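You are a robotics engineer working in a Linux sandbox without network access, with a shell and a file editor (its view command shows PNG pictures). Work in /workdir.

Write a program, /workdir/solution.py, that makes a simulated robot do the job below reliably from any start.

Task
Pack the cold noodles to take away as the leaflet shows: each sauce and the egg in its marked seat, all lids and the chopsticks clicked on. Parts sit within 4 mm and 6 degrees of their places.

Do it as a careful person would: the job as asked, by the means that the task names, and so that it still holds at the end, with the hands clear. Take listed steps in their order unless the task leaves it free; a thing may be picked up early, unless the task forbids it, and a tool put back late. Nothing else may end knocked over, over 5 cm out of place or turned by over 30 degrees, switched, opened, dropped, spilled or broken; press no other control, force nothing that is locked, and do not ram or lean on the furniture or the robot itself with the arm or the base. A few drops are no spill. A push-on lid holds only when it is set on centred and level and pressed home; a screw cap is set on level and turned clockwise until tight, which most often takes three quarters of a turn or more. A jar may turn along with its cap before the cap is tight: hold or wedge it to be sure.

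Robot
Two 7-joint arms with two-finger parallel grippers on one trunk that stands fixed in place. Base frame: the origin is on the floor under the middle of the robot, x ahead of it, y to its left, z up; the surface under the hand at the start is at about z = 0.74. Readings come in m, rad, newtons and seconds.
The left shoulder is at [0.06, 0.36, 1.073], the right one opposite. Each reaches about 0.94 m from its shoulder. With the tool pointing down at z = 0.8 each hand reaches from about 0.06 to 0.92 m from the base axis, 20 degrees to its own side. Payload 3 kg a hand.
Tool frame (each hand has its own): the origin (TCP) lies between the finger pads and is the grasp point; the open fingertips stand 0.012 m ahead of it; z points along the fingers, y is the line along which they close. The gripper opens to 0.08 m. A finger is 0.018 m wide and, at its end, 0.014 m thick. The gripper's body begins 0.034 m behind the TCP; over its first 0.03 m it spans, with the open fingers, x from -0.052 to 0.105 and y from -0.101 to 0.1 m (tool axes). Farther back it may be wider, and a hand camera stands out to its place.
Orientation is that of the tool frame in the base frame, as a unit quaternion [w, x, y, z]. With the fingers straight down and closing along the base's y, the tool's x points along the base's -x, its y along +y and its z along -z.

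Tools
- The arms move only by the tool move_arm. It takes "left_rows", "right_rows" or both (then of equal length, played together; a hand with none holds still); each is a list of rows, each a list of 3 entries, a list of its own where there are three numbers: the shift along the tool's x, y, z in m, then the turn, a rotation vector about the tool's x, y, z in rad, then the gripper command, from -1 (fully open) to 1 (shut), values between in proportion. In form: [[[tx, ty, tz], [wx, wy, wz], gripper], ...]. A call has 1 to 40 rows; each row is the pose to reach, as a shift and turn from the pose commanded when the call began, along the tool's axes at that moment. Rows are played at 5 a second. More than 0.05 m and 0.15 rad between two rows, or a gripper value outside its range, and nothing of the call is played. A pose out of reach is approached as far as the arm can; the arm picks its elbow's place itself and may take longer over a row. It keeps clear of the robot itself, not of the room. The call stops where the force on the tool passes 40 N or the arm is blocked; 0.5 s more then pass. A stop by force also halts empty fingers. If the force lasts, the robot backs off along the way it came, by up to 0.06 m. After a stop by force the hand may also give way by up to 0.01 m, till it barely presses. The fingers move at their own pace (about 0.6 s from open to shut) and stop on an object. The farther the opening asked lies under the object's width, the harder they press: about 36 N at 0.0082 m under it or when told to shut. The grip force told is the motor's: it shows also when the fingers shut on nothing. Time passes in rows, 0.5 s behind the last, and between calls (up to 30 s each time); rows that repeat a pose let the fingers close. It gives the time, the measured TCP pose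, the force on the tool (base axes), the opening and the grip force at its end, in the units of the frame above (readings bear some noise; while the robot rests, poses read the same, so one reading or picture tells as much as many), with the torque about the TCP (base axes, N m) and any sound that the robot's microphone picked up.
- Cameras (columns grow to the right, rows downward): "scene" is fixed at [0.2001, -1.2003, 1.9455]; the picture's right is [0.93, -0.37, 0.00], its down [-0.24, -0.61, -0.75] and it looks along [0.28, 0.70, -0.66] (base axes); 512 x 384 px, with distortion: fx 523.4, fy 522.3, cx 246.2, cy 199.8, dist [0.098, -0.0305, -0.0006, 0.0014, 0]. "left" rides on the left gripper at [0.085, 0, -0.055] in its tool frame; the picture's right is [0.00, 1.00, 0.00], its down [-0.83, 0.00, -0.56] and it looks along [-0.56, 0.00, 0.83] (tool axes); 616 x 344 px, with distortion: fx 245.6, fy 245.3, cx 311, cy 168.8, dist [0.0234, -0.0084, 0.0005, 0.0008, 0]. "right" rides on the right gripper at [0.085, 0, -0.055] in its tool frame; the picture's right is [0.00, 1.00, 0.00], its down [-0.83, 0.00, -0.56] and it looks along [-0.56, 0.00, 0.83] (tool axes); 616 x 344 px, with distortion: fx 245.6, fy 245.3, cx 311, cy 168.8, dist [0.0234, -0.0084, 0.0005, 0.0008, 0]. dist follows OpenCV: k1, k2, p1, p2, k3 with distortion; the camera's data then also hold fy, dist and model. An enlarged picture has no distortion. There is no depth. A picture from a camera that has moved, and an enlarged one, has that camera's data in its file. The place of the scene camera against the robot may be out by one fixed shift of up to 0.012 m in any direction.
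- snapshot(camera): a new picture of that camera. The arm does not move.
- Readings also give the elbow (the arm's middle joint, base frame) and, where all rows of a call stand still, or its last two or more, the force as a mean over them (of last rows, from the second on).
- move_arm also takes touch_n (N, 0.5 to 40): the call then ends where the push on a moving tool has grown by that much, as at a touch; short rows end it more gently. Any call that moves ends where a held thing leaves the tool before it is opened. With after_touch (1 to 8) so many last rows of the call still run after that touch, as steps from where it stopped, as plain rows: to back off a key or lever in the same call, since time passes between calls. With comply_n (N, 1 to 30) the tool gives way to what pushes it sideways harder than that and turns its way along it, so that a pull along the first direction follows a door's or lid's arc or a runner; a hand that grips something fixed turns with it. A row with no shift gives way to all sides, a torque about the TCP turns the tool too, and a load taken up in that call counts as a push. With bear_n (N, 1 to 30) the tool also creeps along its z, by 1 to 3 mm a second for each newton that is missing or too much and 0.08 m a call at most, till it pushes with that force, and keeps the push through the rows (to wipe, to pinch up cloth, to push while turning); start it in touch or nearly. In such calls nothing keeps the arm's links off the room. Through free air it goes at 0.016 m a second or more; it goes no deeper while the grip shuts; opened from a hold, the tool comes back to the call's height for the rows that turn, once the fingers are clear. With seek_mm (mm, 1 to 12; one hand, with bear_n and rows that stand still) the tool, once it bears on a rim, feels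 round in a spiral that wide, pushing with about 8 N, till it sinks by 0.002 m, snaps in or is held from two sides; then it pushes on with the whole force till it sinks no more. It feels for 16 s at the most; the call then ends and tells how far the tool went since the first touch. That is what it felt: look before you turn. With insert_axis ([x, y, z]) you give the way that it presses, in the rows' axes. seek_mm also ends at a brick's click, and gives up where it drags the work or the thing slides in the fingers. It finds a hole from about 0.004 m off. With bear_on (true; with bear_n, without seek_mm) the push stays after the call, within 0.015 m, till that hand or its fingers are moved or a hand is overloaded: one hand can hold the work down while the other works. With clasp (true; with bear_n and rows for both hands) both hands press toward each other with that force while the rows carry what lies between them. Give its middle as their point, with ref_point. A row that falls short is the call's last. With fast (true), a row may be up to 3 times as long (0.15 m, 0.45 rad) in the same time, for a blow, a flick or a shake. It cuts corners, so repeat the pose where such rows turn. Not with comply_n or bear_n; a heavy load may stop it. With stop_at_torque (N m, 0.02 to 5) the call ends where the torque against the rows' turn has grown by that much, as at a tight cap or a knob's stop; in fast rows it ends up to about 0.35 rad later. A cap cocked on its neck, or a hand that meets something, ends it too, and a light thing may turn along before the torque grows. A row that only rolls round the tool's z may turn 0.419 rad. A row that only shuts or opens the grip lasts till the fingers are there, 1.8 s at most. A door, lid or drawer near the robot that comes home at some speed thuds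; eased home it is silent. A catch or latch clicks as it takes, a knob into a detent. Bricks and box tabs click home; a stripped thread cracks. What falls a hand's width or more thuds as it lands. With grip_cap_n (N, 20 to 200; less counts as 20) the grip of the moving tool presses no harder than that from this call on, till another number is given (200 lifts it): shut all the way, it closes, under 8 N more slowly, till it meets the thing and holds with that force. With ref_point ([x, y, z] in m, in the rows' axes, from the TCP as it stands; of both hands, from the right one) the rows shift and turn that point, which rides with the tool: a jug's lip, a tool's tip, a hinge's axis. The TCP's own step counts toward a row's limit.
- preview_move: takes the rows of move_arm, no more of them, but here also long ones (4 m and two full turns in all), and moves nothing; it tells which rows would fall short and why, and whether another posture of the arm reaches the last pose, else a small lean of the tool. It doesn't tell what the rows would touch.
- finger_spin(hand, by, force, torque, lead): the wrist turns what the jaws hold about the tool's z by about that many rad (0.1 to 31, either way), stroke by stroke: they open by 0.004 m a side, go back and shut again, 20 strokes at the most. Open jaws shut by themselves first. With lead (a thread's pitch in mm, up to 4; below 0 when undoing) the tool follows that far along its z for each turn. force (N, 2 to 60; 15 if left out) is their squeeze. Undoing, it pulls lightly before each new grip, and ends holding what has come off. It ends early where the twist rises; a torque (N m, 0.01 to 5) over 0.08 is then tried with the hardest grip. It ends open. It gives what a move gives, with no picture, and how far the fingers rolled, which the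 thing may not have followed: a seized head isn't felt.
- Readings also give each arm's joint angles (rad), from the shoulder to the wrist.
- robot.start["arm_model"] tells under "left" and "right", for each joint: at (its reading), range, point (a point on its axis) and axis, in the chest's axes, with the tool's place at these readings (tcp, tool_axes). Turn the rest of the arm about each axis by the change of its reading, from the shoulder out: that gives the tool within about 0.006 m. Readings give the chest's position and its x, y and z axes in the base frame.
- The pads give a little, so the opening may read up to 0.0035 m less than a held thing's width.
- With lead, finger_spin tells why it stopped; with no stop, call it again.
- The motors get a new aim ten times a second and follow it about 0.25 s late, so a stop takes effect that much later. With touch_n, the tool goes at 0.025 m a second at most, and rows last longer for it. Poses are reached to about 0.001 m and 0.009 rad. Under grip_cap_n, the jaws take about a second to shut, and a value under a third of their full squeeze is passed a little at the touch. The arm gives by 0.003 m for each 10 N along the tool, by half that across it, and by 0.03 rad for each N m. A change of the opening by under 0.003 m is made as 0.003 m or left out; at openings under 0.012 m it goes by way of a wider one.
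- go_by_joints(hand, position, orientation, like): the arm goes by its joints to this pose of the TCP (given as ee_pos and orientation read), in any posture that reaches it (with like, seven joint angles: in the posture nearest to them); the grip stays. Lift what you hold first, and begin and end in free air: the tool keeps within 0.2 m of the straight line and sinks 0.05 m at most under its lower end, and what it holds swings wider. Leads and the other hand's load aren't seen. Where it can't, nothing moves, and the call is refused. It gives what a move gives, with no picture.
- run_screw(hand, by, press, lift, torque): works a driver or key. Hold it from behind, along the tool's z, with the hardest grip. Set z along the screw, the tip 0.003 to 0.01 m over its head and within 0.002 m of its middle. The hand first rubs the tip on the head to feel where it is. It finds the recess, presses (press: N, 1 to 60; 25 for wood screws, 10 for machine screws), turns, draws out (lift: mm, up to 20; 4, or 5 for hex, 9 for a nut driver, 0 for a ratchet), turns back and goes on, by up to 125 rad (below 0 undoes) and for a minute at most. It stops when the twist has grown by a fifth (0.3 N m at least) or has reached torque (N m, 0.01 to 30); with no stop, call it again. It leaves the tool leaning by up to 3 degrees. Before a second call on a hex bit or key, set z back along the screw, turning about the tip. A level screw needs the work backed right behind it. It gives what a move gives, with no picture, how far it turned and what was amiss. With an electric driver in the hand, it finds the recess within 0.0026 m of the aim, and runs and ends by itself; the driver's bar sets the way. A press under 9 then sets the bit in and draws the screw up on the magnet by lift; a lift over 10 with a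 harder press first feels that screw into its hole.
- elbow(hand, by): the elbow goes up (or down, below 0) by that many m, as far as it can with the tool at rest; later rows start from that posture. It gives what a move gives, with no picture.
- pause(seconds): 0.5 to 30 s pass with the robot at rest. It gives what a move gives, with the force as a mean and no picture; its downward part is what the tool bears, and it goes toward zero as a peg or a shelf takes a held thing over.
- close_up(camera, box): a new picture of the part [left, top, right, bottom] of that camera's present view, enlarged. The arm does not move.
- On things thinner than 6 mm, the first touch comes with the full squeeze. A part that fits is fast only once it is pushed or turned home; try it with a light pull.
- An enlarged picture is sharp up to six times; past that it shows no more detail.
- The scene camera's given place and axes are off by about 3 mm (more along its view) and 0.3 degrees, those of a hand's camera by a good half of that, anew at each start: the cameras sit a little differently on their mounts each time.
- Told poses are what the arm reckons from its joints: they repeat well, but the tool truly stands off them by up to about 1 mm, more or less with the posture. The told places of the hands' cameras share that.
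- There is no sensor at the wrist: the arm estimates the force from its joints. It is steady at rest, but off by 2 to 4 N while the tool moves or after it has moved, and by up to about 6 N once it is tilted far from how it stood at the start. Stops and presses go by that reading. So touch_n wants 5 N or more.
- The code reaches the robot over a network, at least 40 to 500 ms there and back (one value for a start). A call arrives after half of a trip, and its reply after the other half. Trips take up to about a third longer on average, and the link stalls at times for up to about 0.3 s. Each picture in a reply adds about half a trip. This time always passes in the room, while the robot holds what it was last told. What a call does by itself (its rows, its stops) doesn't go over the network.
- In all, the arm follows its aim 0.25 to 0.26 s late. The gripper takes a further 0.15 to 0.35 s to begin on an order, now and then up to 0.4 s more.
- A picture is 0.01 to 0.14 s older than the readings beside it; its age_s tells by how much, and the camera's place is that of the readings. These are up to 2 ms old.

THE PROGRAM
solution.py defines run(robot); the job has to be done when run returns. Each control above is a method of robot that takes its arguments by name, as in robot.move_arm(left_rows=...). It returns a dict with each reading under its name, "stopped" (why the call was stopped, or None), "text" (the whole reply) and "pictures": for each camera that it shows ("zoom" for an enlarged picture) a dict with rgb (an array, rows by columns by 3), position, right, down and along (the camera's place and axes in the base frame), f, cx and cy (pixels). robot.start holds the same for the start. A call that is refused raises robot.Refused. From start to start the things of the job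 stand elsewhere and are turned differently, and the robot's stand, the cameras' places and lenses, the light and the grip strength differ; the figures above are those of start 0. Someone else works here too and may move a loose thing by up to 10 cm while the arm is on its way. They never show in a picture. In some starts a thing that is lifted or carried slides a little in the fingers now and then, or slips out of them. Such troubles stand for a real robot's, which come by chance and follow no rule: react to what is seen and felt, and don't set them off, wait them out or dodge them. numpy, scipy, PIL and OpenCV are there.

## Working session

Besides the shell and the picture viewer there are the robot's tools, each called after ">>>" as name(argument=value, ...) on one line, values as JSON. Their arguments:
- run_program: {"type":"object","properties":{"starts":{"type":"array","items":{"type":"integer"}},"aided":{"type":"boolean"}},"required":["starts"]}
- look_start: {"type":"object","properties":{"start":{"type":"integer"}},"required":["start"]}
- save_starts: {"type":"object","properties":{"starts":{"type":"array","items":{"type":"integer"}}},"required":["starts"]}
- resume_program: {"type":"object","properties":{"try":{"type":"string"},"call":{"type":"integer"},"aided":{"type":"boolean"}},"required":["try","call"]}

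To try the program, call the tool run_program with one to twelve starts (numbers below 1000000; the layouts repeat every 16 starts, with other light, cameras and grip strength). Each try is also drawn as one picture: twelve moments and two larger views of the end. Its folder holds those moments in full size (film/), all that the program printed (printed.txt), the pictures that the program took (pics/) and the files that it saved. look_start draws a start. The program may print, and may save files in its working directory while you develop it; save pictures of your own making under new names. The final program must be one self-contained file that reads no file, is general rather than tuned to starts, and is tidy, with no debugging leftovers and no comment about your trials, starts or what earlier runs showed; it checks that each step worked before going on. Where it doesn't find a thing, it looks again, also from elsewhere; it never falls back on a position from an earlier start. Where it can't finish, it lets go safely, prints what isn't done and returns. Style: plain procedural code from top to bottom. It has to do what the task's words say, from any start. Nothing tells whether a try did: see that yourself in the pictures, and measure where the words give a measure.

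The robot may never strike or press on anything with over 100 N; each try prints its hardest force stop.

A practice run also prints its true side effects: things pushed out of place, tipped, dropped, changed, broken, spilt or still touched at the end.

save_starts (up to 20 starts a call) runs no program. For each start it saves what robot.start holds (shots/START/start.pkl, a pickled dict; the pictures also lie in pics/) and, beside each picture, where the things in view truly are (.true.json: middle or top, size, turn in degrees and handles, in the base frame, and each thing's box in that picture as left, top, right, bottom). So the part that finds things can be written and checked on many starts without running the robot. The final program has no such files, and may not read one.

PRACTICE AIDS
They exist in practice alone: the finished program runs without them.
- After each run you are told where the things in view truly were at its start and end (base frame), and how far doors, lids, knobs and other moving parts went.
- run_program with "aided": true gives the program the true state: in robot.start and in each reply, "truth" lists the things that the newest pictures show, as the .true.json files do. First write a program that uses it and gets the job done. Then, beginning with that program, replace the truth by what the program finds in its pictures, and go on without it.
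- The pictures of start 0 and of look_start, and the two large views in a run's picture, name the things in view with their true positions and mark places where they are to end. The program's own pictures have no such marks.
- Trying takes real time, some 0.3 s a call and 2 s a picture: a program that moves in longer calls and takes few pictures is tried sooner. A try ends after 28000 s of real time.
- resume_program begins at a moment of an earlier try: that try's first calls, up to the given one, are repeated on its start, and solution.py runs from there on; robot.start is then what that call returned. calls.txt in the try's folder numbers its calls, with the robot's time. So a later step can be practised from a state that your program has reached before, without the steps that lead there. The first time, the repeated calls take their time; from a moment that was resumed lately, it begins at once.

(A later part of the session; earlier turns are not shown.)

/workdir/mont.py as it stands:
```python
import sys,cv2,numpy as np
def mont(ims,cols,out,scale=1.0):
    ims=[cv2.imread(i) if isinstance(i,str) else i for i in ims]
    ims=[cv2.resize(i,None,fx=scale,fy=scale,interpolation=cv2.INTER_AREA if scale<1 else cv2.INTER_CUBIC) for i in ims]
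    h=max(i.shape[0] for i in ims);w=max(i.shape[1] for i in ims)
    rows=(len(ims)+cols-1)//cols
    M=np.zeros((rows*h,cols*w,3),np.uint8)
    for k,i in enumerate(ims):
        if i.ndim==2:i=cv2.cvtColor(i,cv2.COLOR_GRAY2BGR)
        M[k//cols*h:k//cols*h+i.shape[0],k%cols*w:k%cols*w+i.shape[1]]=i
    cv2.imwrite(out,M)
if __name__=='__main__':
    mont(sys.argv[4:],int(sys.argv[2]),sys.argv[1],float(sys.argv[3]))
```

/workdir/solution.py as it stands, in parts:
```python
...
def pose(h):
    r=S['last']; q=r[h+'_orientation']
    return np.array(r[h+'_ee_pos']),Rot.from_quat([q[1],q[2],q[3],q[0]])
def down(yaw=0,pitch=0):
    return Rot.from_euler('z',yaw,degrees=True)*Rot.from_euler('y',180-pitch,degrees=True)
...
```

View /workdir/v/a.png

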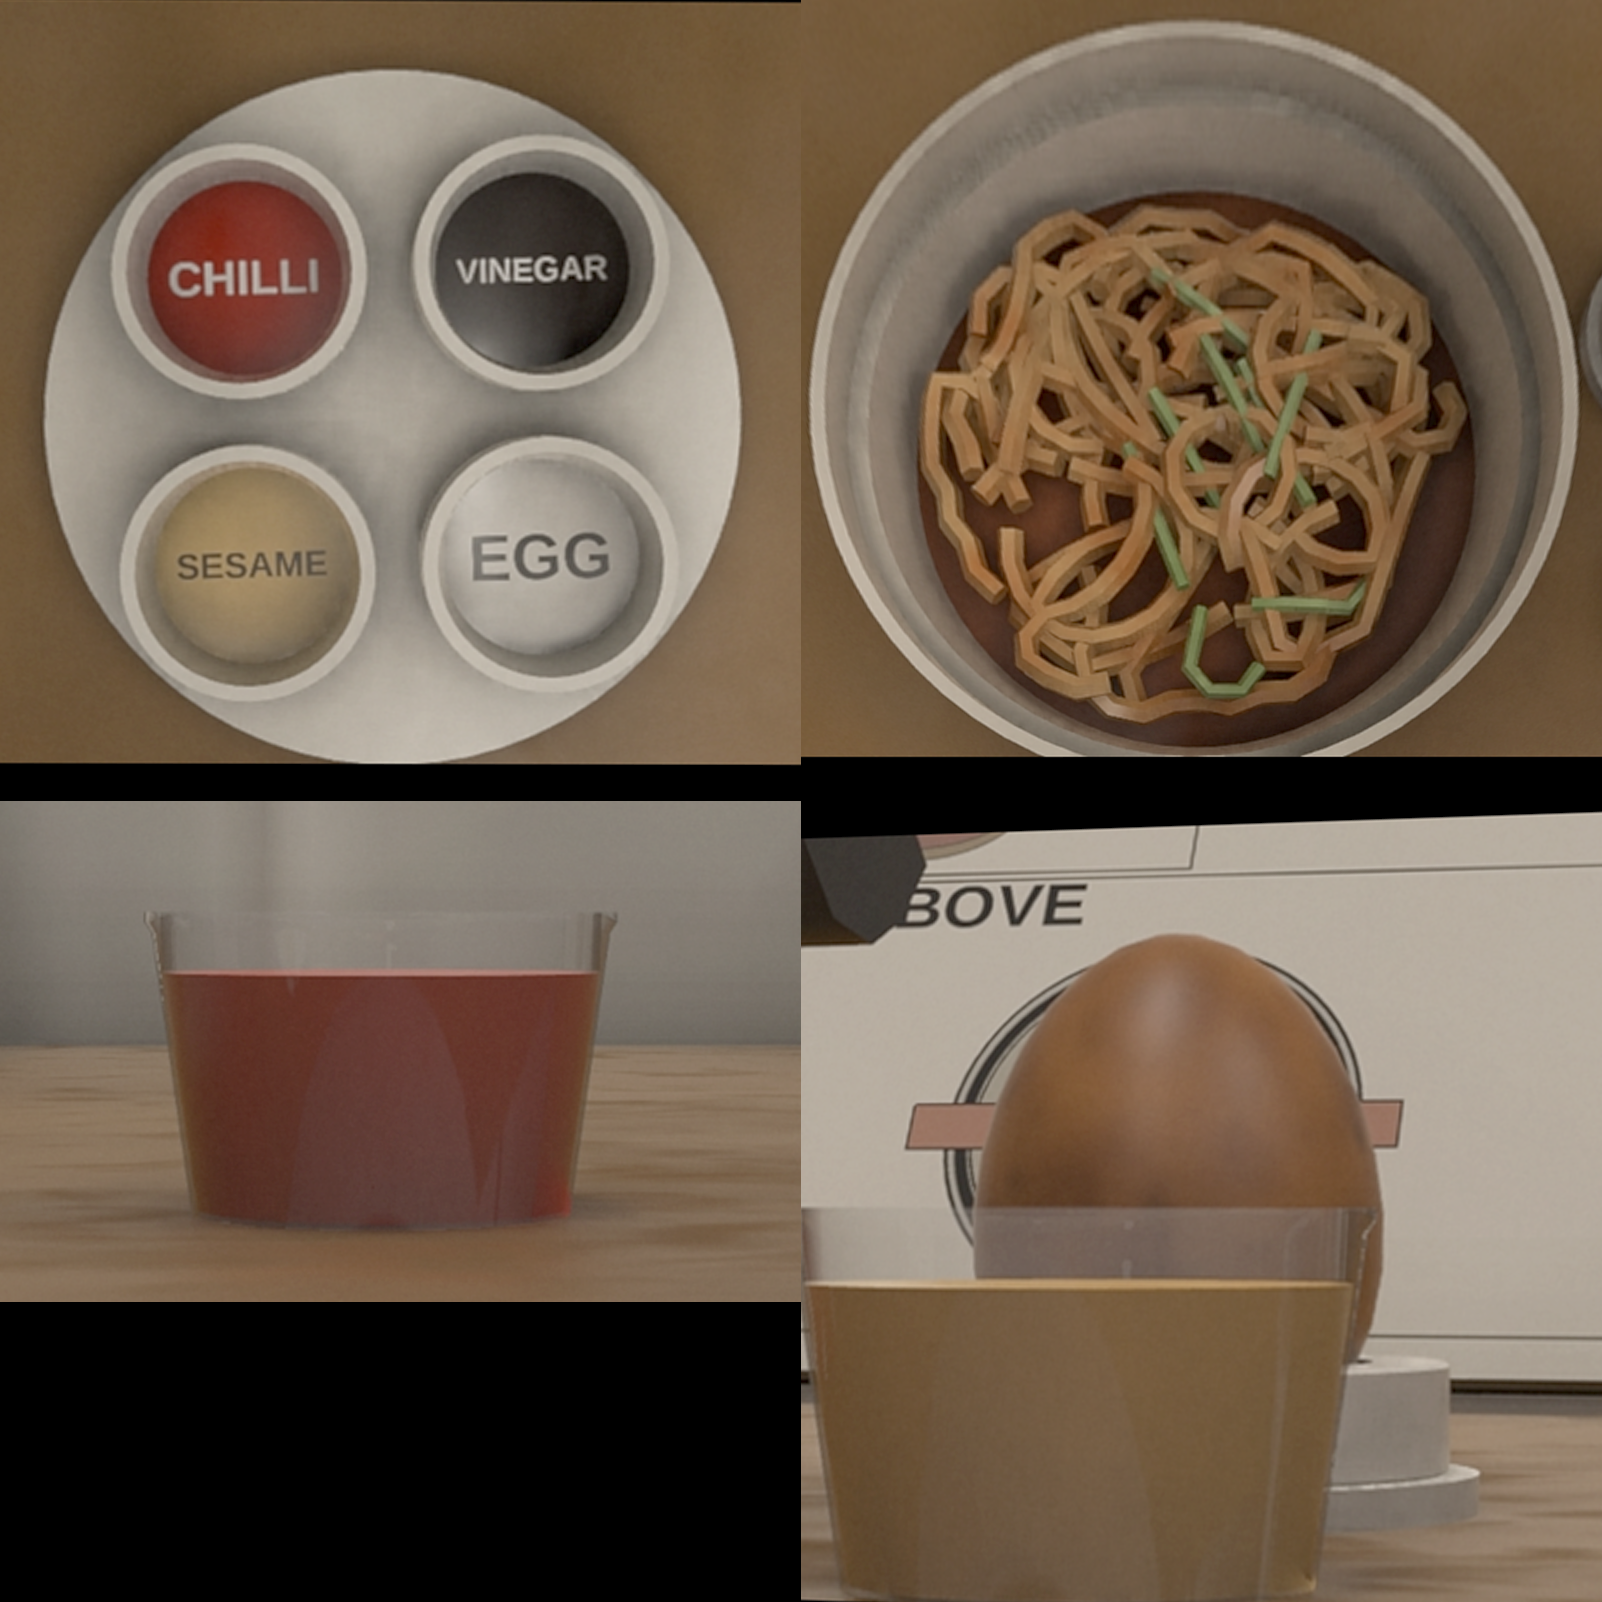

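View /workdir/v/b.png

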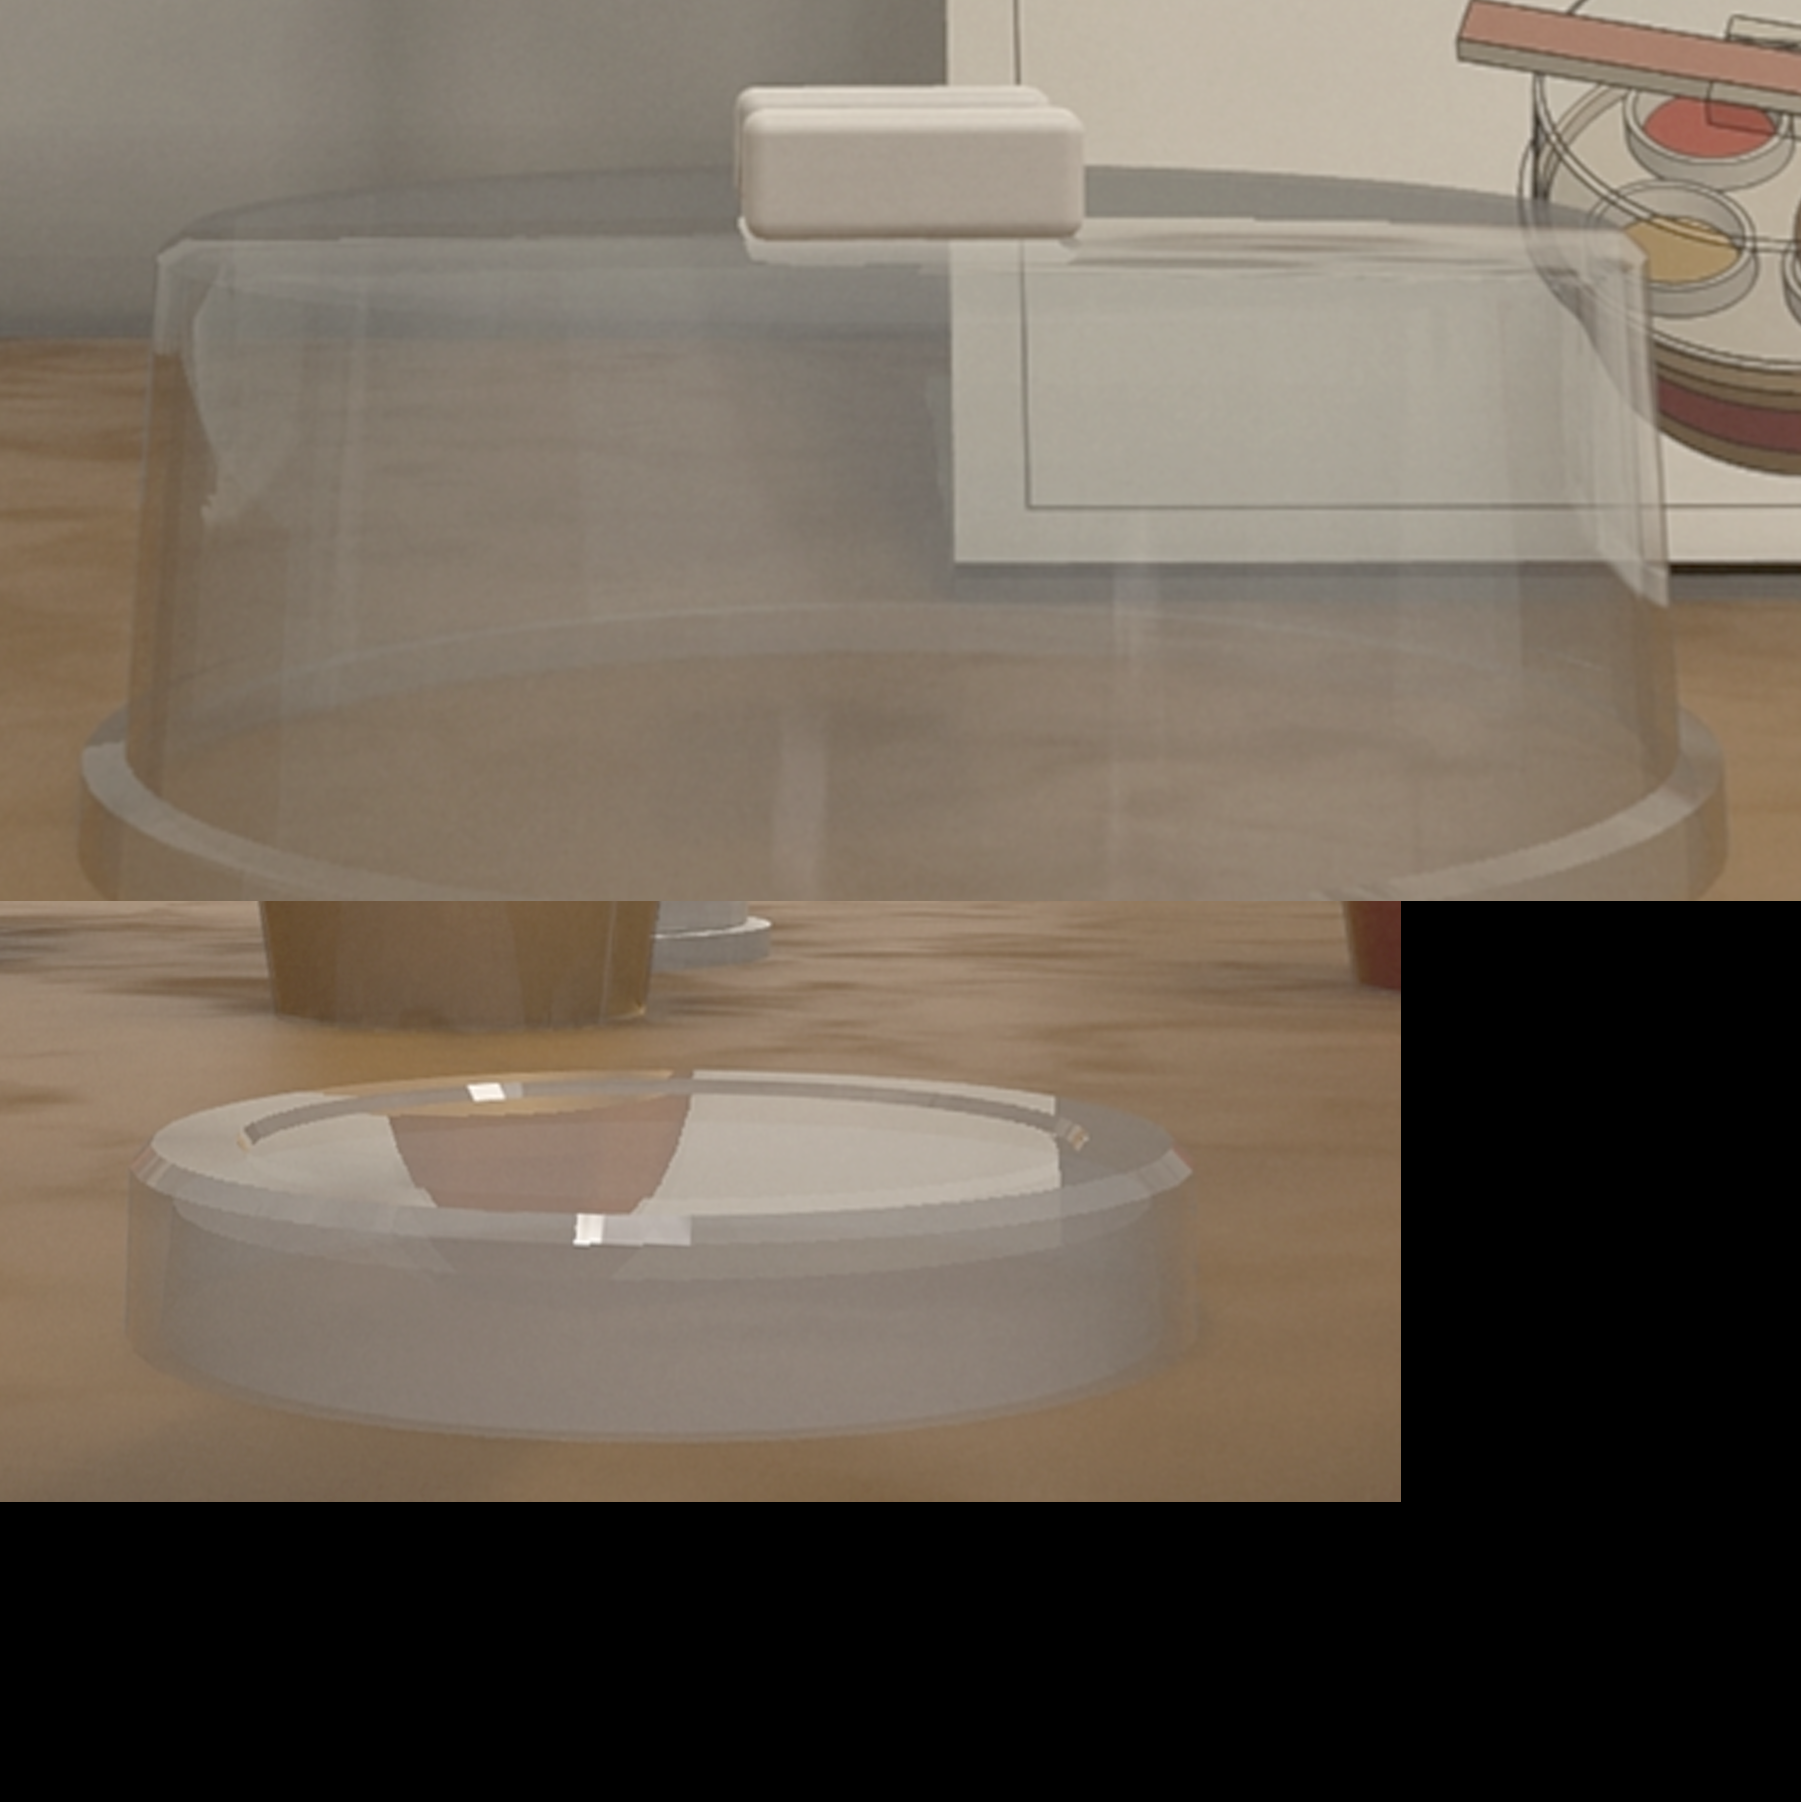

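```bash
cd /workdir; mkdir -p src; cat > src/head.py <<'E'
import numpy as np
import cv2
from scipy.spatial.transform import Rotation

TABLE = 0.74
TRAVEL_Z = 0.95
SHOULDER = {'left': np.array([0.06, 0.36, 1.073]), 'right': np.array([0.06, -0.36, 1.073])}
OWN_SIDE = {'left': 1, 'right': -1}
OTHER = {'left': 'right', 'right': 'left'}
UP = np.array([0.0, 0.0, 1.0])
state = {}


class Trouble(Exception):
    """A step cannot be finished."""

E
cat > src/motion.py <<'E'
# ---------------------------------------------------------------- moving the arms
# A hand's attitude is (yaw, lean) in degrees: yaw about the vertical, and lean about the line
# along which the fingers close, positive where it raises the hand's camera.

def frame(yaw, lean):
    return Rotation.from_euler('ZY', [yaw, 180 + lean], degrees=True).as_matrix()


def heading(angle):
    return np.array([np.cos(np.radians(angle)), np.sin(np.radians(angle)), 0.0])


def wrap(angle, period=360):
    return (angle + period / 2) % period - period / 2


def at_height(p, z):
    return np.array([p[0], p[1], z])


def tool_pose(hand):
    w, x, y, z = state['reading'][hand + '_orientation']
    return np.array(state['reading'][hand + '_ee_pos']), Rotation.from_quat([x, y, z, w]).as_matrix()


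def reach_left(hand, p, yaw, lean):
    """How much stretch (m) and how much wrist roll (degrees) the arm has to spare at a pose."""
    axes = frame(yaw, lean)
    out = at_height(p - SHOULDER[hand], 0)
    out /= np.linalg.norm(out)
    forearm = 0.9 * out - 0.44 * UP
    for _ in range(3):
        front = forearm - (forearm @ axes[:, 2]) * axes[:, 2]
        front /= np.linalg.norm(front)
        span = p - 0.207 * axes[:, 2] - 0.088 * front - SHOULDER[hand]
        length = np.linalg.norm(span)
        bend = np.arccos(min(1.0, (length ** 2 + 0.3928 ** 2 - 0.3266 ** 2) / (2 * length * 0.3928)))
        pitch = np.arcsin(span[2] / length) - bend - 0.211
        forearm = np.cos(pitch) * at_height(span, 0) / np.linalg.norm(span[:2]) + np.sin(pitch) * UP
    plain = yaw - np.degrees(np.arctan2(out[1], out[0]))
    roll = plain + wrap(np.degrees(np.arctan2(-front @ axes[:, 1], -front @ axes[:, 0])) - plain)
    roll *= OWN_SIDE[hand]
    return 0.7194 - length, min(119 - roll, 209 + roll)


def play(hand, poses, **options):
    """Sends one call: poses are (place, axes) in the base frame. Returns the reply."""
    p, axes = tool_pose(hand)
    grip = float(np.clip(1 - state[hand]['opening'] / 0.04, -1, 1))
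    rows = [[(axes.T @ (q - p)).tolist(), Rotation.from_matrix(axes.T @ turn).as_rotvec().tolist(), grip]
            for q, turn in poses]
    reply = state['reading'] = state['robot'].move_arm(**{hand + '_rows': rows}, **options)
    state['clicks'] += 'click' in reply['text']
    return reply


def move(hand, p, yaw=None, lean=None, opening=None, speed=0.2, pull_in=False, **options):
    """Straight, eased move. With pull_in, the way bends toward the shoulder to stay in reach."""
    arm = state[hand]
    start, axes = tool_pose(hand)
    was = np.array([arm['yaw'], arm['lean']])
    goal = np.array([arm['yaw'] if yaw is None else yaw, arm['lean'] if lean is None else lean])
    if opening is not None:
        arm['opening'] = opening
    count = int(np.ceil(max(np.linalg.norm(p - start) / speed * 5 + 1, np.linalg.norm(goal - was) / 5.6 + 1)))
    ramp = np.minimum(np.minimum(np.arange(count) + 1, count - np.arange(count)), 2)
    poses = []
    for t in np.cumsum(ramp) / ramp.sum():
        q, attitude = start + t * (p - start), was + t * (goal - was)
        if pull_in and t < 1:
            inward = at_height(SHOULDER[hand] - q, 0)
            lack = min(0.02, 0.3 * t, 0.3 * (1 - t)) - reach_left(hand, q, *attitude)[0]
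            q = q + max(0.0, lack) * inward / np.linalg.norm(inward)
        poses.append((q, frame(*attitude)))
    arm['yaw'], arm['lean'] = goal
    for first in range(0, count, 25):
        reply = play(hand, poses[first:first + 25], **options)
        if reply['stopped']:
            break
    return reply


def set_fingers(hand, opening, **options):
    state[hand]['opening'] = opening
    reply = play(hand, [tool_pose(hand)] * 4, **options)
    return reply[hand + '_grip_width'], reply[hand + '_finger_force']


def travel(hand, p, yaw, lean, opening=None, speed=0.2):
    """Up, across above everything on the table, and down."""
    here = tool_pose(hand)[0]
    if here[2] < TRAVEL_Z - 0.01:
        move(hand, at_height(here, TRAVEL_Z), speed=speed)
    move(hand, at_height(p, max(p[2], TRAVEL_Z)), yaw, lean, opening, speed, pull_in=True)
    if p[2] < TRAVEL_Z:
        move(hand, p, speed=speed)


def park(hand):
    spot = np.array([0.5, 0.45 * OWN_SIDE[hand], 1.02])
    if np.linalg.norm(tool_pose(hand)[0] - spot) > 0.02:
        travel(hand, spot, state[hand]['yaw'], 0)

E
cat > src/plan.py <<'E'
# ---------------------------------------------------------------- choosing a grasp

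def hand_points(opening):
    """Points on the outside of the hand, in the tool frame."""
    points = [(x, side * (opening / 2 + y), z) for side in (-1, 1) for x in (-0.009, 0, 0.009)
              for y, z in ((0, 0.012), (0.014, 0.012), (0, 0), (0.014, 0), (0.016, -0.008), (0.026, -0.022))]
    points += [(side * x, y, z) for side in (-1, 1) for y in np.linspace(-0.102, 0.102, 13)
               for x, z in ((0.02, -0.034), (0.025, -0.045), (0.028, -0.1))]
    points += [(x, y, z) for y in (-0.014, 0.014)
               for x, z in ((-0.054, -0.04), (-0.054, -0.08), (0.097, -0.046), (0.074, -0.059), (0.113, -0.068))]
    points += [(*(0.055 * heading(a)[:2]), -0.105) for a in range(0, 360, 45)]
    return np.array(points)


def clearance(p, yaw, lean, points, obstacles):
    """Least gap between the hand and upright cylinders given as rows (x, y, radius, top)."""
    q = p + points @ frame(yaw, lean).T
    beside = np.hypot(q[:, None, 0] - obstacles[:, 0], q[:, None, 1] - obstacles[:, 1]) - obstacles[:, 2]
    return np.maximum(beside, q[:, None, 2] - obstacles[:, 3]).min()


def tip_drop(lean):
    """How far the fingers' lowest edge lies under the TCP."""
    return 0.012 * np.cos(np.radians(lean)) + 0.007 * np.sin(np.radians(lean))


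def best_yaw(hand, p, yaws, lean, points, obstacles):
    """The cheapest of the given yaws for a pose, as (cost, yaw); the cost is infinite where none fits."""
    best = (np.inf, None)
    for yaw in np.add.outer([-360, 0, 360], yaws).ravel():
        if not -270 < OWN_SIDE[hand] * yaw < 150:
            continue
        stretch, roll = reach_left(hand, p, yaw, lean)
        if stretch < 0.002 or roll < 4:
            continue
        gap = clearance(p, yaw, lean, points, obstacles)
        if gap < 0.001:
            continue
        cost = (max(0, 1 - stretch / 0.025) ** 2 + max(0, 1 - roll / 25) ** 2 + 2 * max(0, 1 - gap / 0.012) ** 2
                + 0.1 * max(0, 1 - gap / 0.03) + 0.0005 * abs(OWN_SIDE[hand] * yaw + 140))
        best = min(best, (cost, yaw))
    return best

E
cat > t_phys.py <<'E'
def truth(name):
    return [t for t in state['reading'].get('truth',[]) if t['name']==name]
def save(name,pic):
    import pickle
    cv2.imwrite(name+'.png',pic['rgb'][:,:,::-1]); pickle.dump(pic,open(name+'.pkl','wb'))
def snap(h,name):
    r=state['robot'].snapshot(camera=h); save(name,r['pictures'][h]); state['reading']['truth']=r.get('truth',[])
def tell(tag,h):
    r=state['reading']
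    extra=[l for l in r['text'].split('\n') if not l.startswith(('left_','right_','chest','time','left j','right j'))]
    a=state[h]
    print(tag,r['time'],h,r[h+'_ee_pos'],'F',r[h+'_contact_force'],'w',r[h+'_grip_width'],r[h+'_finger_force'],'q',r[h+'_joint angles'],np.round(reach_left(h,tool_pose(h)[0],a['yaw'],a['lean']),3),a['yaw'],a['lean'],extra)
def init(robot):
    state.update(robot=robot,reading=robot.start,clicks=0)
    for h in ('left','right'):
        R=tool_pose(h)[1]; yaw=np.degrees(np.arctan2(-R[0,1],R[1,1])); q=robot.start[h+'_joint angles']
        guess=(q[6]-q[0]-q[2])*OWN_SIDE[h]*180/np.pi
        state[h]=dict(yaw=guess+wrap(yaw-guess),lean=np.degrees(np.arcsin(R[2,0])),opening=robot.start[h+'_grip_width'])
def seatpos(c,yaw,k):
    return c+0.042*heading(yaw+{'vinegar':45,'chilli':135,'sesame':225,'egg':315}[k])
E
cat > t1.py <<'E'
def run(robot):
    init(robot)
    T={t['name']:t for t in robot.start['truth']}
    ins=T['sauce insert']; bowl=T['takeaway bowl']
    park('right')
    h='left'; lean=15
    c=at_height(ins['centre'],0.746+tip_drop(lean))
    yaw=ins['yaw']-45
    travel(h,c+0.04*UP,yaw,lean,0.056); tell('hover',h); snap(h,'i0')
    move(h,c,speed=0.05); tell('down',h)
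    set_fingers(h,0.038); tell('grip',h); snap(h,'i1')
    b=at_height(bowl['centre'],c[2]+0.062)
    travel(h,b+0.012*UP,bowl['yaw']-45,lean); tell('over',h); snap(h,'i2'); print(truth('sauce insert'))
    move(h,b-0.02*UP,speed=0.015,touch_n=6); tell('set',h)
    set_fingers(h,0.056); tell('open',h)
    move(h,b+0.05*UP); snap(h,'i3'); print(truth('sauce insert'))
    park(h)
    h='right'; lean=20
    cup=T['chilli oil cup']
    c=at_height(cup['centre'],0.758+tip_drop(lean))
    travel(h,c+0.04*UP,200,lean,0.07); tell('hover',h); snap(h,'c0')
    move(h,c,speed=0.05); tell('down',h)
    set_fingers(h,0.044); tell('grip',h); snap(h,'c1')
    s=at_height(seatpos(np.array(bowl['centre']),bowl['yaw'],'chilli'),c[2]+0.055)
    travel(h,s+0.025*UP,bowl['yaw']+315,lean,speed=0.12); tell('over',h); snap(h,'c2'); print(truth('chilli oil cup'))
    move(h,s-0.006*UP,speed=0.015,touch_n=6); tell('set',h)
    set_fingers(h,0.053); tell('open',h)
    move(h,s+0.05*UP); snap(h,'c3'); print(truth('chilli oil cup'))
    lid=[t for t in robot.start['truth'] if t['name']=='cup lid'][1]
    c=at_height(lid['centre'],0.7415+tip_drop(lean))
    travel(h,c+0.04*UP,180,lean,0.07); tell('hover',h); snap(h,'l0')
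    move(h,c,speed=0.05); tell('down',h)
    set_fingers(h,0.049); tell('grip',h); snap(h,'l1')
    s[2]=c[2]+0.085
    travel(h,s+0.015*UP,bowl['yaw']+315,lean); tell('over',h); snap(h,'l2'); print(truth('cup lid'))
    for k in range(8):
        move(h,s-0.002*k*UP,speed=0.015); tell('set',h)
    set_fingers(h,0.058); tell('open',h)
    move(h,s+0.05*UP); snap(h,'l3'); print(truth('cup lid'),truth('chilli oil cup'))
E
cat src/head.py src/motion.py src/plan.py t_phys.py t1.py > solution.py
```

```text
(no output)
```

>>> run_program(starts=[0], aided=true)

```text
start 0: the program ran to its end; ended at 85 s after 54 calls; force stops 0; side effects: none; picture: runs/006_start0/film.png
truly, at the start (base frame, m): takeaway bowl middle [0.752, 0.051, 0.771], turned -103.0 degrees; sauce insert middle [0.695, 0.259, 0.748], turned -88.0 degrees; chilli oil cup middle [0.787, -0.208, 0.755], turned -102.0 degrees; vinegar cup middle [0.694, -0.293, 0.755], turned -62.0 degrees; sesame paste cup middle [0.729, -0.102, 0.755], turned -100.0 degrees; tea egg middle [0.804, -0.086, 0.771], turned -90.0 degrees; cup lid middle [0.595, -0.081, 0.744], turned -89.0 degrees; cup lid middle [0.59, -0.163, 0.744], turned -81.0 degrees; cup lid middle [0.611, -0.277, 0.744], turned -118.0 degrees; dome lid middle [0.872, 0.302, 0.775], turned -85.0 degrees; chopstick pack middle [0.593, 0.057, 0.757], turned -105.0 degrees; chopstick rest middle [0.592, 0.052, 0.746], turned -105.0 degrees; egg stand middle [0.804, -0.086, 0.747], turned -90.0 degrees
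truly, at the end (base frame, m): takeaway bowl middle [0.752, 0.052, 0.771], turned -103.0 degrees; sauce insert middle [0.754, 0.053, 0.8], turned -103.0 degrees; chilli oil cup middle [0.789, 0.074, 0.811], turned -89.0 degrees; vinegar cup middle [0.694, -0.293, 0.755], turned -62.0 degrees; sesame paste cup middle [0.729, -0.102, 0.755], turned -100.0 degrees; tea egg middle [0.804, -0.086, 0.771], turned -90.0 degrees; cup lid middle [0.595, -0.081, 0.744], turned -89.0 degrees; cup lid middle [0.788, 0.074, 0.826], turned -47.0 degrees; cup lid middle [0.611, -0.277, 0.744], turned -118.0 degrees; dome lid middle [0.872, 0.302, 0.775], turned -85.0 degrees; chopstick pack middle [0.593, 0.057, 0.757], turned -105.0 degrees; egg stand middle [0.804, -0.086, 0.747], turned -90.0 degrees; chopstick rest middle [0.592, 0.052, 0.746], turned -105.0 degrees; leaflet middle [1.083, 0.092, 0.873], turned -88.0 degrees
2.978] [2.4000e-02 2.7381e+01] 212.0 20.0 []
[{'name': 'cup lid', 'centre': [0.595, -0.081, 0.744], 'size': [0.052, 0.052, 0.009], 'yaw': -89.0, 'tilt': 0, 'foot_top_z': [0.74, 0.749]}, {'name': 'cup lid', 'centre': [0.787, 0.075, 0.845], 'size': [0.052, 0.052, 0.009], 'yaw': -48.0, 'tilt': 0, 'foot_top_z': [0.84, 0.85]}, {'name': 'cup lid', 'centre': [0.611, -0.277, 0.744], 'size': [0.052, 0.052, 0.009], 'yaw': -118.0, 'tilt': 0, 'foot_top_z': [0.74, 0.749]}]
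set 73.2 right [0.7877, 0.0732, 0.8405] F [-0.1, 1.1, 2.5] w 0.0512 8.1 q [0.316, 1.18, 0.396, 0.958, -0.492, 0.723, -2.962] [2.3000e-02 2.7256e+01] 212.0 20.0 []
set 74.2 right [0.7881, 0.0728, 0.8385] F [-1.1, -0.7, 1.5] w 0.051 7.3 q [0.312, 1.19, 0.405, 0.948, -0.487, 0.731, -2.979] [2.2000e-02 2.7203e+01] 212.0 20.0 []
set 75.2 right [0.7876, 0.0731, 0.8383] F [1.9, -2.0, 4.4] w 0.051 7.8 q [0.312, 1.183, 0.401, 0.96, -0.49, 0.717, -2.972] [2.3000e-02 2.7251e+01] 212.0 20.0 []
set 76.3 right [0.7872, 0.0739, 0.834] F [-1.3, -2.4, 5.1] w 0.051 7.8 q [0.316, 1.196, 0.401, 0.949, -0.49, 0.717, -2.974] [2.2000e-02 2.7333e+01] 212.0 20.0 []
set 77.3 right [0.7879, 0.0739, 0.8338] F [-1.8, -0.1, 6.8] w 0.051 7.9 q [0.319, 1.201, 0.4, 0.937, -0.49, 0.726, -2.978] [2.1000e-02 2.7301e+01] 212.0 20.0 []
set 78.5 right [0.7882, 0.0733, 0.8323] F [-0.3, -0.7, 8.8] w 0.0512 8.1 q [0.318, 1.201, 0.398, 0.942, -0.492, 0.717, -2.976] [2.1000e-02 2.7236e+01] 212.0 20.0 []
set 79.7 right [0.7877, 0.0728, 0.8288] F [0.0, -0.5, 8.2] w 0.0512 8.1 q [0.318, 1.21, 0.4, 0.935, -0.49, 0.721, -2.978] [2.2000e-02 2.7213e+01] 212.0 20.0 []
set 80.6 right [0.7877, 0.0731, 0.8263] F [-1.4, -0.3, 10.3] w 0.0512 8.9 q [0.319, 1.215, 0.398, 0.932, -0.49, 0.719, -2.978] [2.1000e-02 2.7237e+01] 212.0 20.0 []
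open 83.2 right [0.7875, 0.0732, 0.8267] F [-1.0, -1.3, -0.9] w 0.0581 0.1 q [0.319, 1.211, 0.398, 0.937, -0.492, 0.717, -2.976] [2.1000e-02 2.7254e+01] 212.0 20.0 []
[{'name': 'cup lid', 'centre': [0.595, -0.081, 0.744], 'size': [0.052, 0.052, 0.009], 'yaw': -89.0, 'tilt': 0, 'foot_top_z': [0.74, 0.749]}, {'name': 'cup lid', 'centre': [0.788, 0.074, 0.826], 'size': [0.052, 0.052, 0.009], 'yaw': -47.0, 'tilt': 0, 'foot_top_z': [0.821, 0.83]}, {'name': 'cup lid', 'centre': [0.611, -0.277, 0.744], 'size': [0.052, 0.052, 0.009], 'yaw': -118.0, 'tilt': 0, 'foot_top_z': [0.74, 0.749]}] [{'name': 'chilli oil cup', 'centre': [0.789, 0.074, 0.811], 'size': [0.047, 0.047, 0.03], 'yaw': -89.0, 'tilt': 0, 'foot_top_z': [0.796, 0.826]}]
```

```bash
cd /workdir/runs/006_start0; head -19 printed.txt | cut -c1-230; python3 - <<'E'
import sys; sys.path.insert(0,'/workdir')
from mont import *
mont([cv2.imread(a+b+'.png') for b in '0123' for a in 'icl'],3,'/workdir/v/b.png',1)
E
```

```text
hover 8.9 left [0.6949, 0.259, 0.7999] F [-0.6, 0.3, 2.3] w 0.0559 0.0 q [0.044, 0.658, 0.131, 1.906, -0.627, 0.517, -1.634] [  0.181 109.207] -133.0 15.0 []
down 10.8 left [0.6954, 0.259, 0.7595] F [-1.2, -0.5, -1.3] w 0.0559 0.1 q [0.068, 0.747, 0.094, 1.874, -0.672, 0.447, -1.592] [  0.172 111.777] -133.0 15.0 []
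grip 12.6 left [0.6954, 0.259, 0.7594] F [-1.2, -0.4, -1.4] w 0.0451 28.4 q [0.068, 0.747, 0.094, 1.874, -0.672, 0.447, -1.592] [  0.172 111.784] -133.0 15.0 []
over 18.0 left [0.752, 0.0508, 0.8341] F [-0.4, 0.2, 0.0] w 0.0451 28.6 q [0.255, 0.908, 0.269, 1.365, -0.602, 0.826, -1.773] [7.4000e-02 9.9564e+01] -148.0 15.0 []
[{'name': 'sauce insert', 'centre': [0.754, 0.053, 0.823], 'size': [0.144, 0.144, 0.016], 'yaw': -103.0, 'tilt': 1, 'foot_top_z': [0.814, 0.832]}]
set 20.5 left [0.7516, 0.0519, 0.817] F [-1.3, 1.5, -2.2] w 0.0449 27.3 q [0.257, 0.937, 0.262, 1.36, -0.611, 0.801, -1.765] [7.30000e-02 1.00048e+02] -148.0 15.0 ["stopped in row 9 (left hand): the force on the tool changed by as
open 22.1 left [0.7516, 0.0518, 0.817] F [-1.5, 1.8, -1.9] w 0.0558 0.1 q [0.257, 0.935, 0.262, 1.361, -0.611, 0.799, -1.765] [7.30000e-02 1.00052e+02] -148.0 15.0 []
[{'name': 'sauce insert', 'centre': [0.754, 0.053, 0.804], 'size': [0.144, 0.144, 0.016], 'yaw': -103.0, 'tilt': 6, 'foot_top_z': [0.786, 0.821]}]
hover 37.9 right [0.7871, -0.2077, 0.8117] F [-1.1, 1.6, -1.1] w 0.07 0.1 q [-0.059, 0.853, 0.279, 1.639, -0.363, 0.347, -3.072] [ 0.121 13.877] 200 20 []
down 39.8 right [0.7867, -0.2088, 0.7708] F [-0.2, 0.1, -0.5] w 0.07 0.1 q [-0.049, 0.941, 0.26, 1.599, -0.386, 0.302, -3.07] [ 0.114 12.784] 200 20 []
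grip 41.6 right [0.7866, -0.2087, 0.7713] F [0.5, 0.9, 0.4] w 0.0457 6.5 q [-0.049, 0.941, 0.26, 1.599, -0.386, 0.3, -3.068] [ 0.114 12.809] 200 20 []
over 49.8 right [0.787, 0.0735, 0.8507] F [-1.5, 0.4, -0.4] w 0.0457 6.3 q [0.328, 1.157, 0.374, 0.963, -0.442, 0.737, -2.991] [2.4000e-02 2.7322e+01] 212.0 20.0 []
[{'name': 'chilli oil cup', 'centre': [0.788, 0.074, 0.835], 'size': [0.047, 0.047, 0.03], 'yaw': -91.0, 'tilt': 0, 'foot_top_z': [0.82, 0.85]}]
set 52.4 right [0.788, 0.0732, 0.8328] F [-1.2, -0.5, -0.7] w 0.0459 6.9 q [0.337, 1.192, 0.363, 0.946, -0.452, 0.714, -2.986] [2.2000e-02 2.7237e+01] 212.0 20.0 ["stopped in row 10 (right hand): the force on the tool changed by a
open 54.0 right [0.7879, 0.0732, 0.8331] F [-0.5, -0.5, -0.8] w 0.0529 0.0 q [0.335, 1.19, 0.363, 0.948, -0.452, 0.714, -2.986] [2.2000e-02 2.7241e+01] 212.0 20.0 []
[{'name': 'chilli oil cup', 'centre': [0.79, 0.075, 0.811], 'size': [0.047, 0.047, 0.03], 'yaw': -90.0, 'tilt': 0, 'foot_top_z': [0.796, 0.826]}]
hover 61.2 right [0.5895, -0.1636, 0.7957] F [-1.1, 0.6, -0.6] w 0.0699 0.0 q [0.342, 0.518, -0.084, 2.251, -0.948, 0.066, -1.929] [ 0.289 61.411] 180 20 []
down 63.1 right [0.59, -0.1631, 0.7551] F [-0.8, 0.5, -0.2] w 0.0699 0.1 q [0.447, 0.641, -0.201, 2.187, -1.021, -0.016, -1.812] [ 0.276 65.034] 180 20 []
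grip 64.8 right [0.59, -0.163, 0.755] F [-0.9, 0.5, -0.2] w 0.051 6.9 q [0.447, 0.641, -0.201, 2.187, -1.021, -0.016, -1.812] [ 0.276 65.06 ] 180 20 []
```

View /workdir/v/b.png

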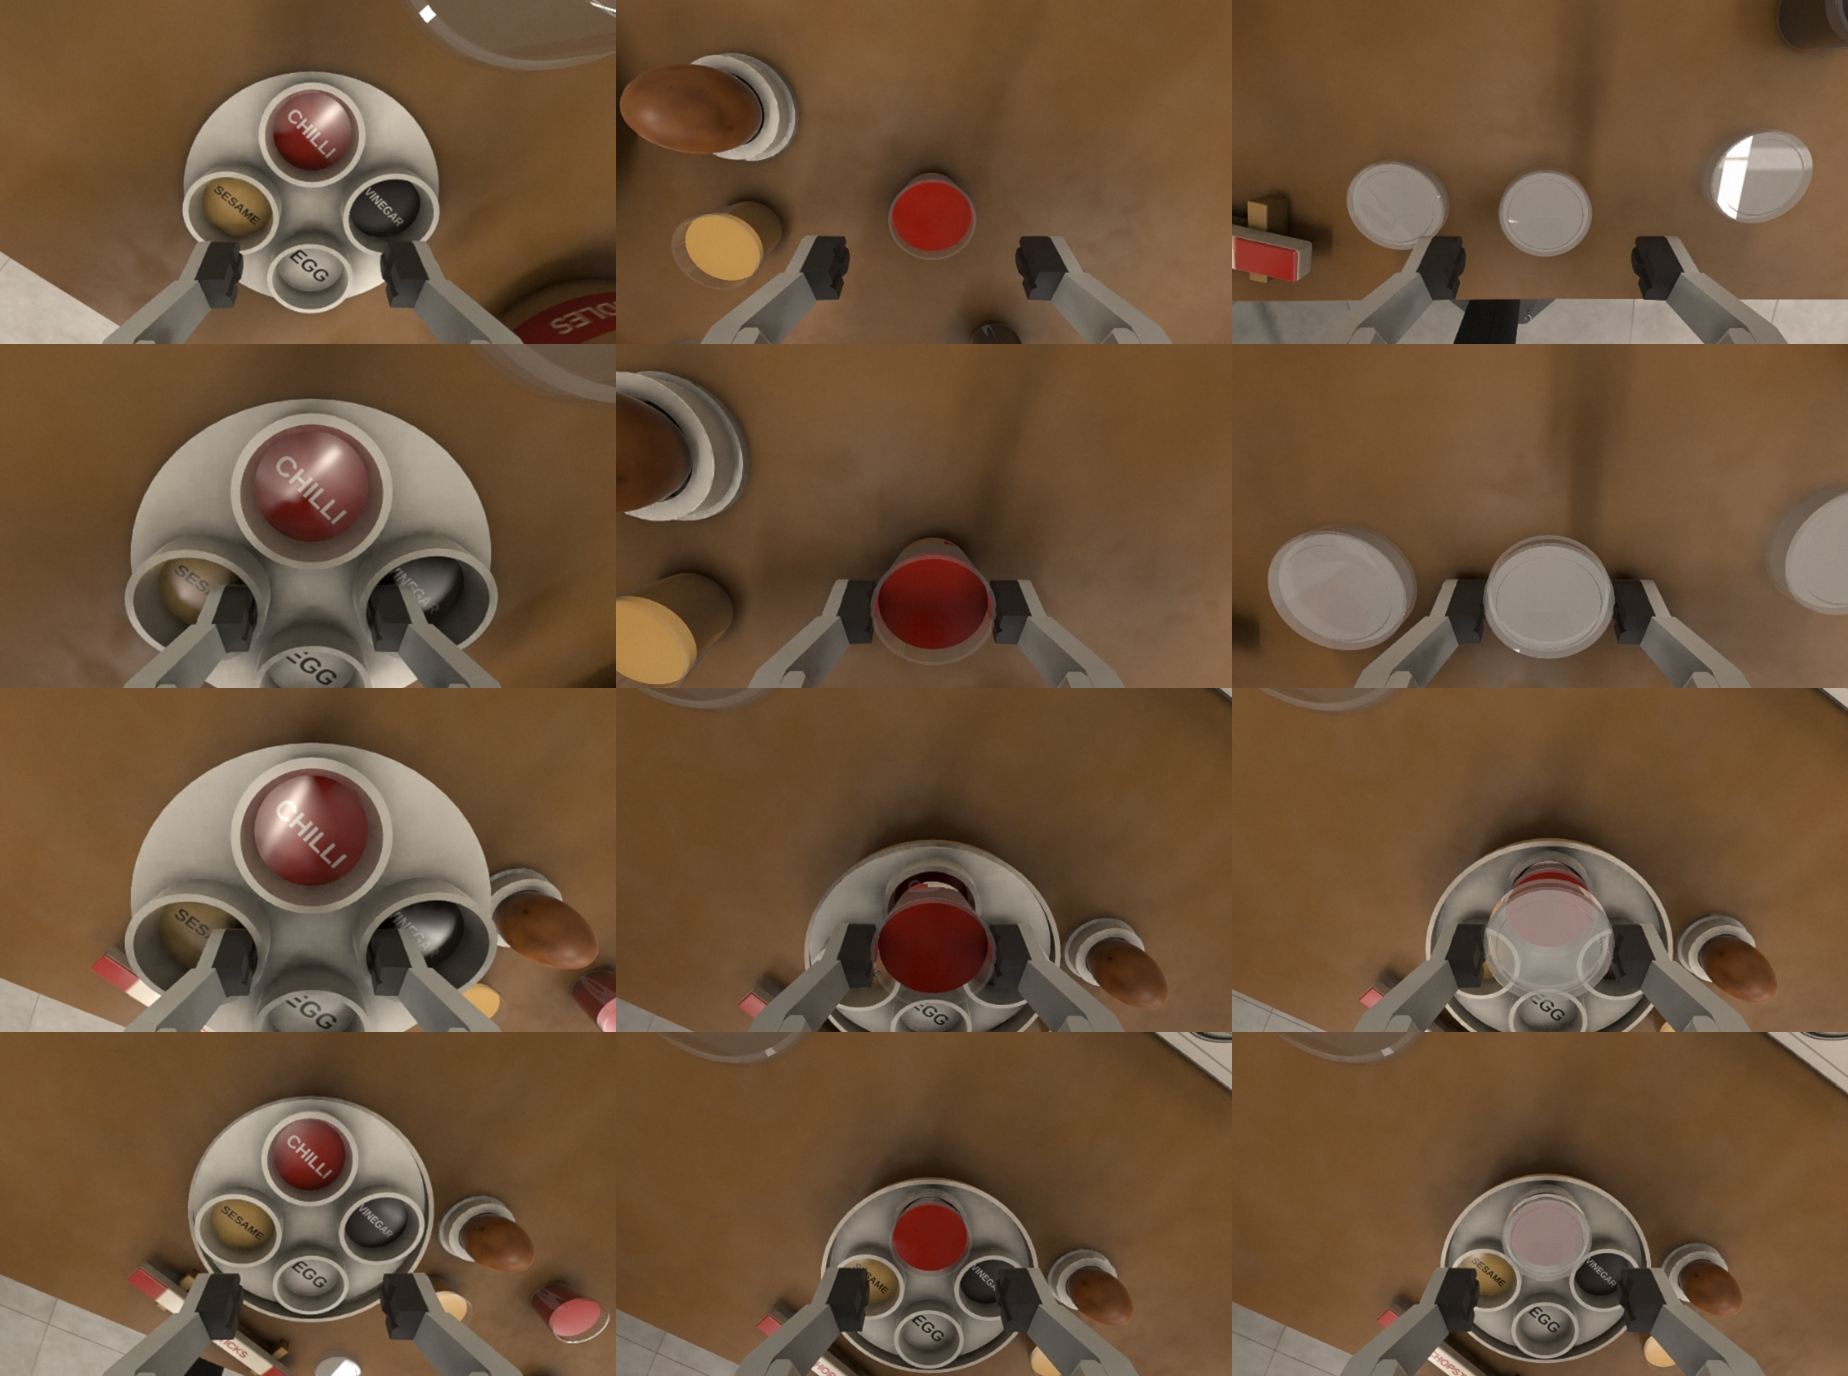

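```bash
cd /workdir; python3 - <<'E'
import re
s=open('src/motion.py').read()
old=s[s.index('def play('):s.index('def move(')]
new='''def play(hand, poses, **options):
    """Sends one call: poses are (place, axes) in the base frame. Returns the reply."""
    arm = state[hand]
    p, axes = arm['aim']
    grip = float(np.clip(1 - arm['opening'] / 0.04, -1, 1))
    rows = [[(axes.T @ (q - p)).tolist(), Rotation.from_matrix(axes.T @ turn).as_rotvec().tolist(), grip]
            for q, turn in poses]
    reply = state['reading'] = state['robot'].move_arm(**{hand + '_rows': rows}, **options)
    state['clicks'] += 'click' in reply['text']
    arm['aim'] = tool_pose(hand) if reply['stopped'] or 'out of reach' in reply['text'] else poses[-1]
    return reply


'''
s=s.replace(old,new).replace("start, axes = tool_pose(hand)\n","start = arm['aim'][0]\n").replace("[tool_pose(hand)] * 4","[state[hand]['aim']] * 4")
open('src/motion.py','w').write(s)
s=open('t_phys.py').read()
s=s.replace("opening=robot.start[h+'_grip_width'])","opening=robot.start[h+'_grip_width'],aim=tool_pose(h))")
s=s.replace(""",'q',r[h+'_joint angles'],np.round(reach_left(h,tool_pose(h)[0],a['yaw'],a['lean']),3),a['yaw'],a['lean'],extra)""",""",'aim',np.round(a['aim'][0],4),'q6,7',r[h+'_joint angles'][5:],'%.3f %.0f'%reach_left(h,tool_pose(h)[0],a['yaw'],a['lean'])[:2],extra)""")
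s=s.replace("return [t for t in state","return [(t['centre'],t['yaw'],t['tilt']) for t in state")
open('t_phys.py','w').write(s)
E
cat > t1.py <<'E'
def run(robot):
    init(robot)
    h='right'; lean=20
    state[h]['yaw']=212
    s=np.array([0.788,0.074,0.830+tip_drop(lean)])
    move(h,s+0.01*UP,opening=0.0); set_fingers(h,0)
    rng=np.random.default_rng(0)
    for k in range(8):
        q=s+0.01*UP+np.r_[rng.normal(0,0.0006,2),0]
        move(h,q); tell('small',h)
    for k in range(12):
        move(h,s-0.001*k*UP,speed=0.015); tell('press',h)
        if state['clicks']: break
    move(h,s+0.05*UP,opening=0.08); snap(h,'l3'); print(truth('cup lid'),truth('chilli oil cup'))
    # egg
    c=np.array([0.804,-0.086,0.772])
    travel(h,c+0.05*UP,200,lean,0.06); tell('hover',h); snap(h,'e0')
    move(h,c,speed=0.05); tell('down',h)
    set_fingers(h,0.0395); tell('grip',h); snap(h,'e1')
    s=seatpos(np.array([0.754,0.053,0.772+0.052]),-103,'egg')
    travel(h,s+0.02*UP,212,lean); tell('over',h); snap(h,'e2'); print(truth('tea egg'))
    move(h,s,speed=0.015); tell('set',h)
    set_fingers(h,0.05); tell('open',h)
    move(h,s+0.05*UP); snap(h,'e3'); print(truth('tea egg'))
    park(h)
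    # dome
    h='left'; lean=15
    off=-0.014
    c=np.array([0.872,0.302,0.8+tip_drop(lean)])+off*heading(-85+90)
    travel(h,c+0.04*UP,-85-90,lean,0.055); tell('hover',h); snap(h,'d0')
    move(h,c,speed=0.05); tell('down',h)
    set_fingers(h,0.026); tell('grip',h); snap(h,'d1')
    s=np.array([0.752,0.052,c[2]+0.054])+off*heading(-103+90)
    travel(h,s+0.02*UP,-103-90,lean); tell('over',h); snap(h,'d2'); print(truth('dome lid'))
    for k in range(6):
        move(h,s+(0.004-0.002*k)*UP,speed=0.015); tell('set',h)
    move(h,s+(0.0)*UP,speed=0.015)
    set_fingers(h,0.045); tell('open',h)
    move(h,s+0.05*UP); snap(h,'d3'); print(truth('dome lid'))
    s=np.array([0.752,0.052,0.799+0.054+tip_drop(lean)])
    move(h,s+0.02*UP)
    n=state['clicks']
    for k in range(14):
        move(h,s+(0.002-0.001*k)*UP,speed=0.015); tell('press',h)
        if state['clicks']>n or state['reading']['stopped']: break
    move(h,s+0.05*UP); snap(h,'d4'); print(truth('dome lid'))
E
cat src/head.py src/motion.py src/plan.py t_phys.py t1.py > solution.py
```

```text
(no output)
```

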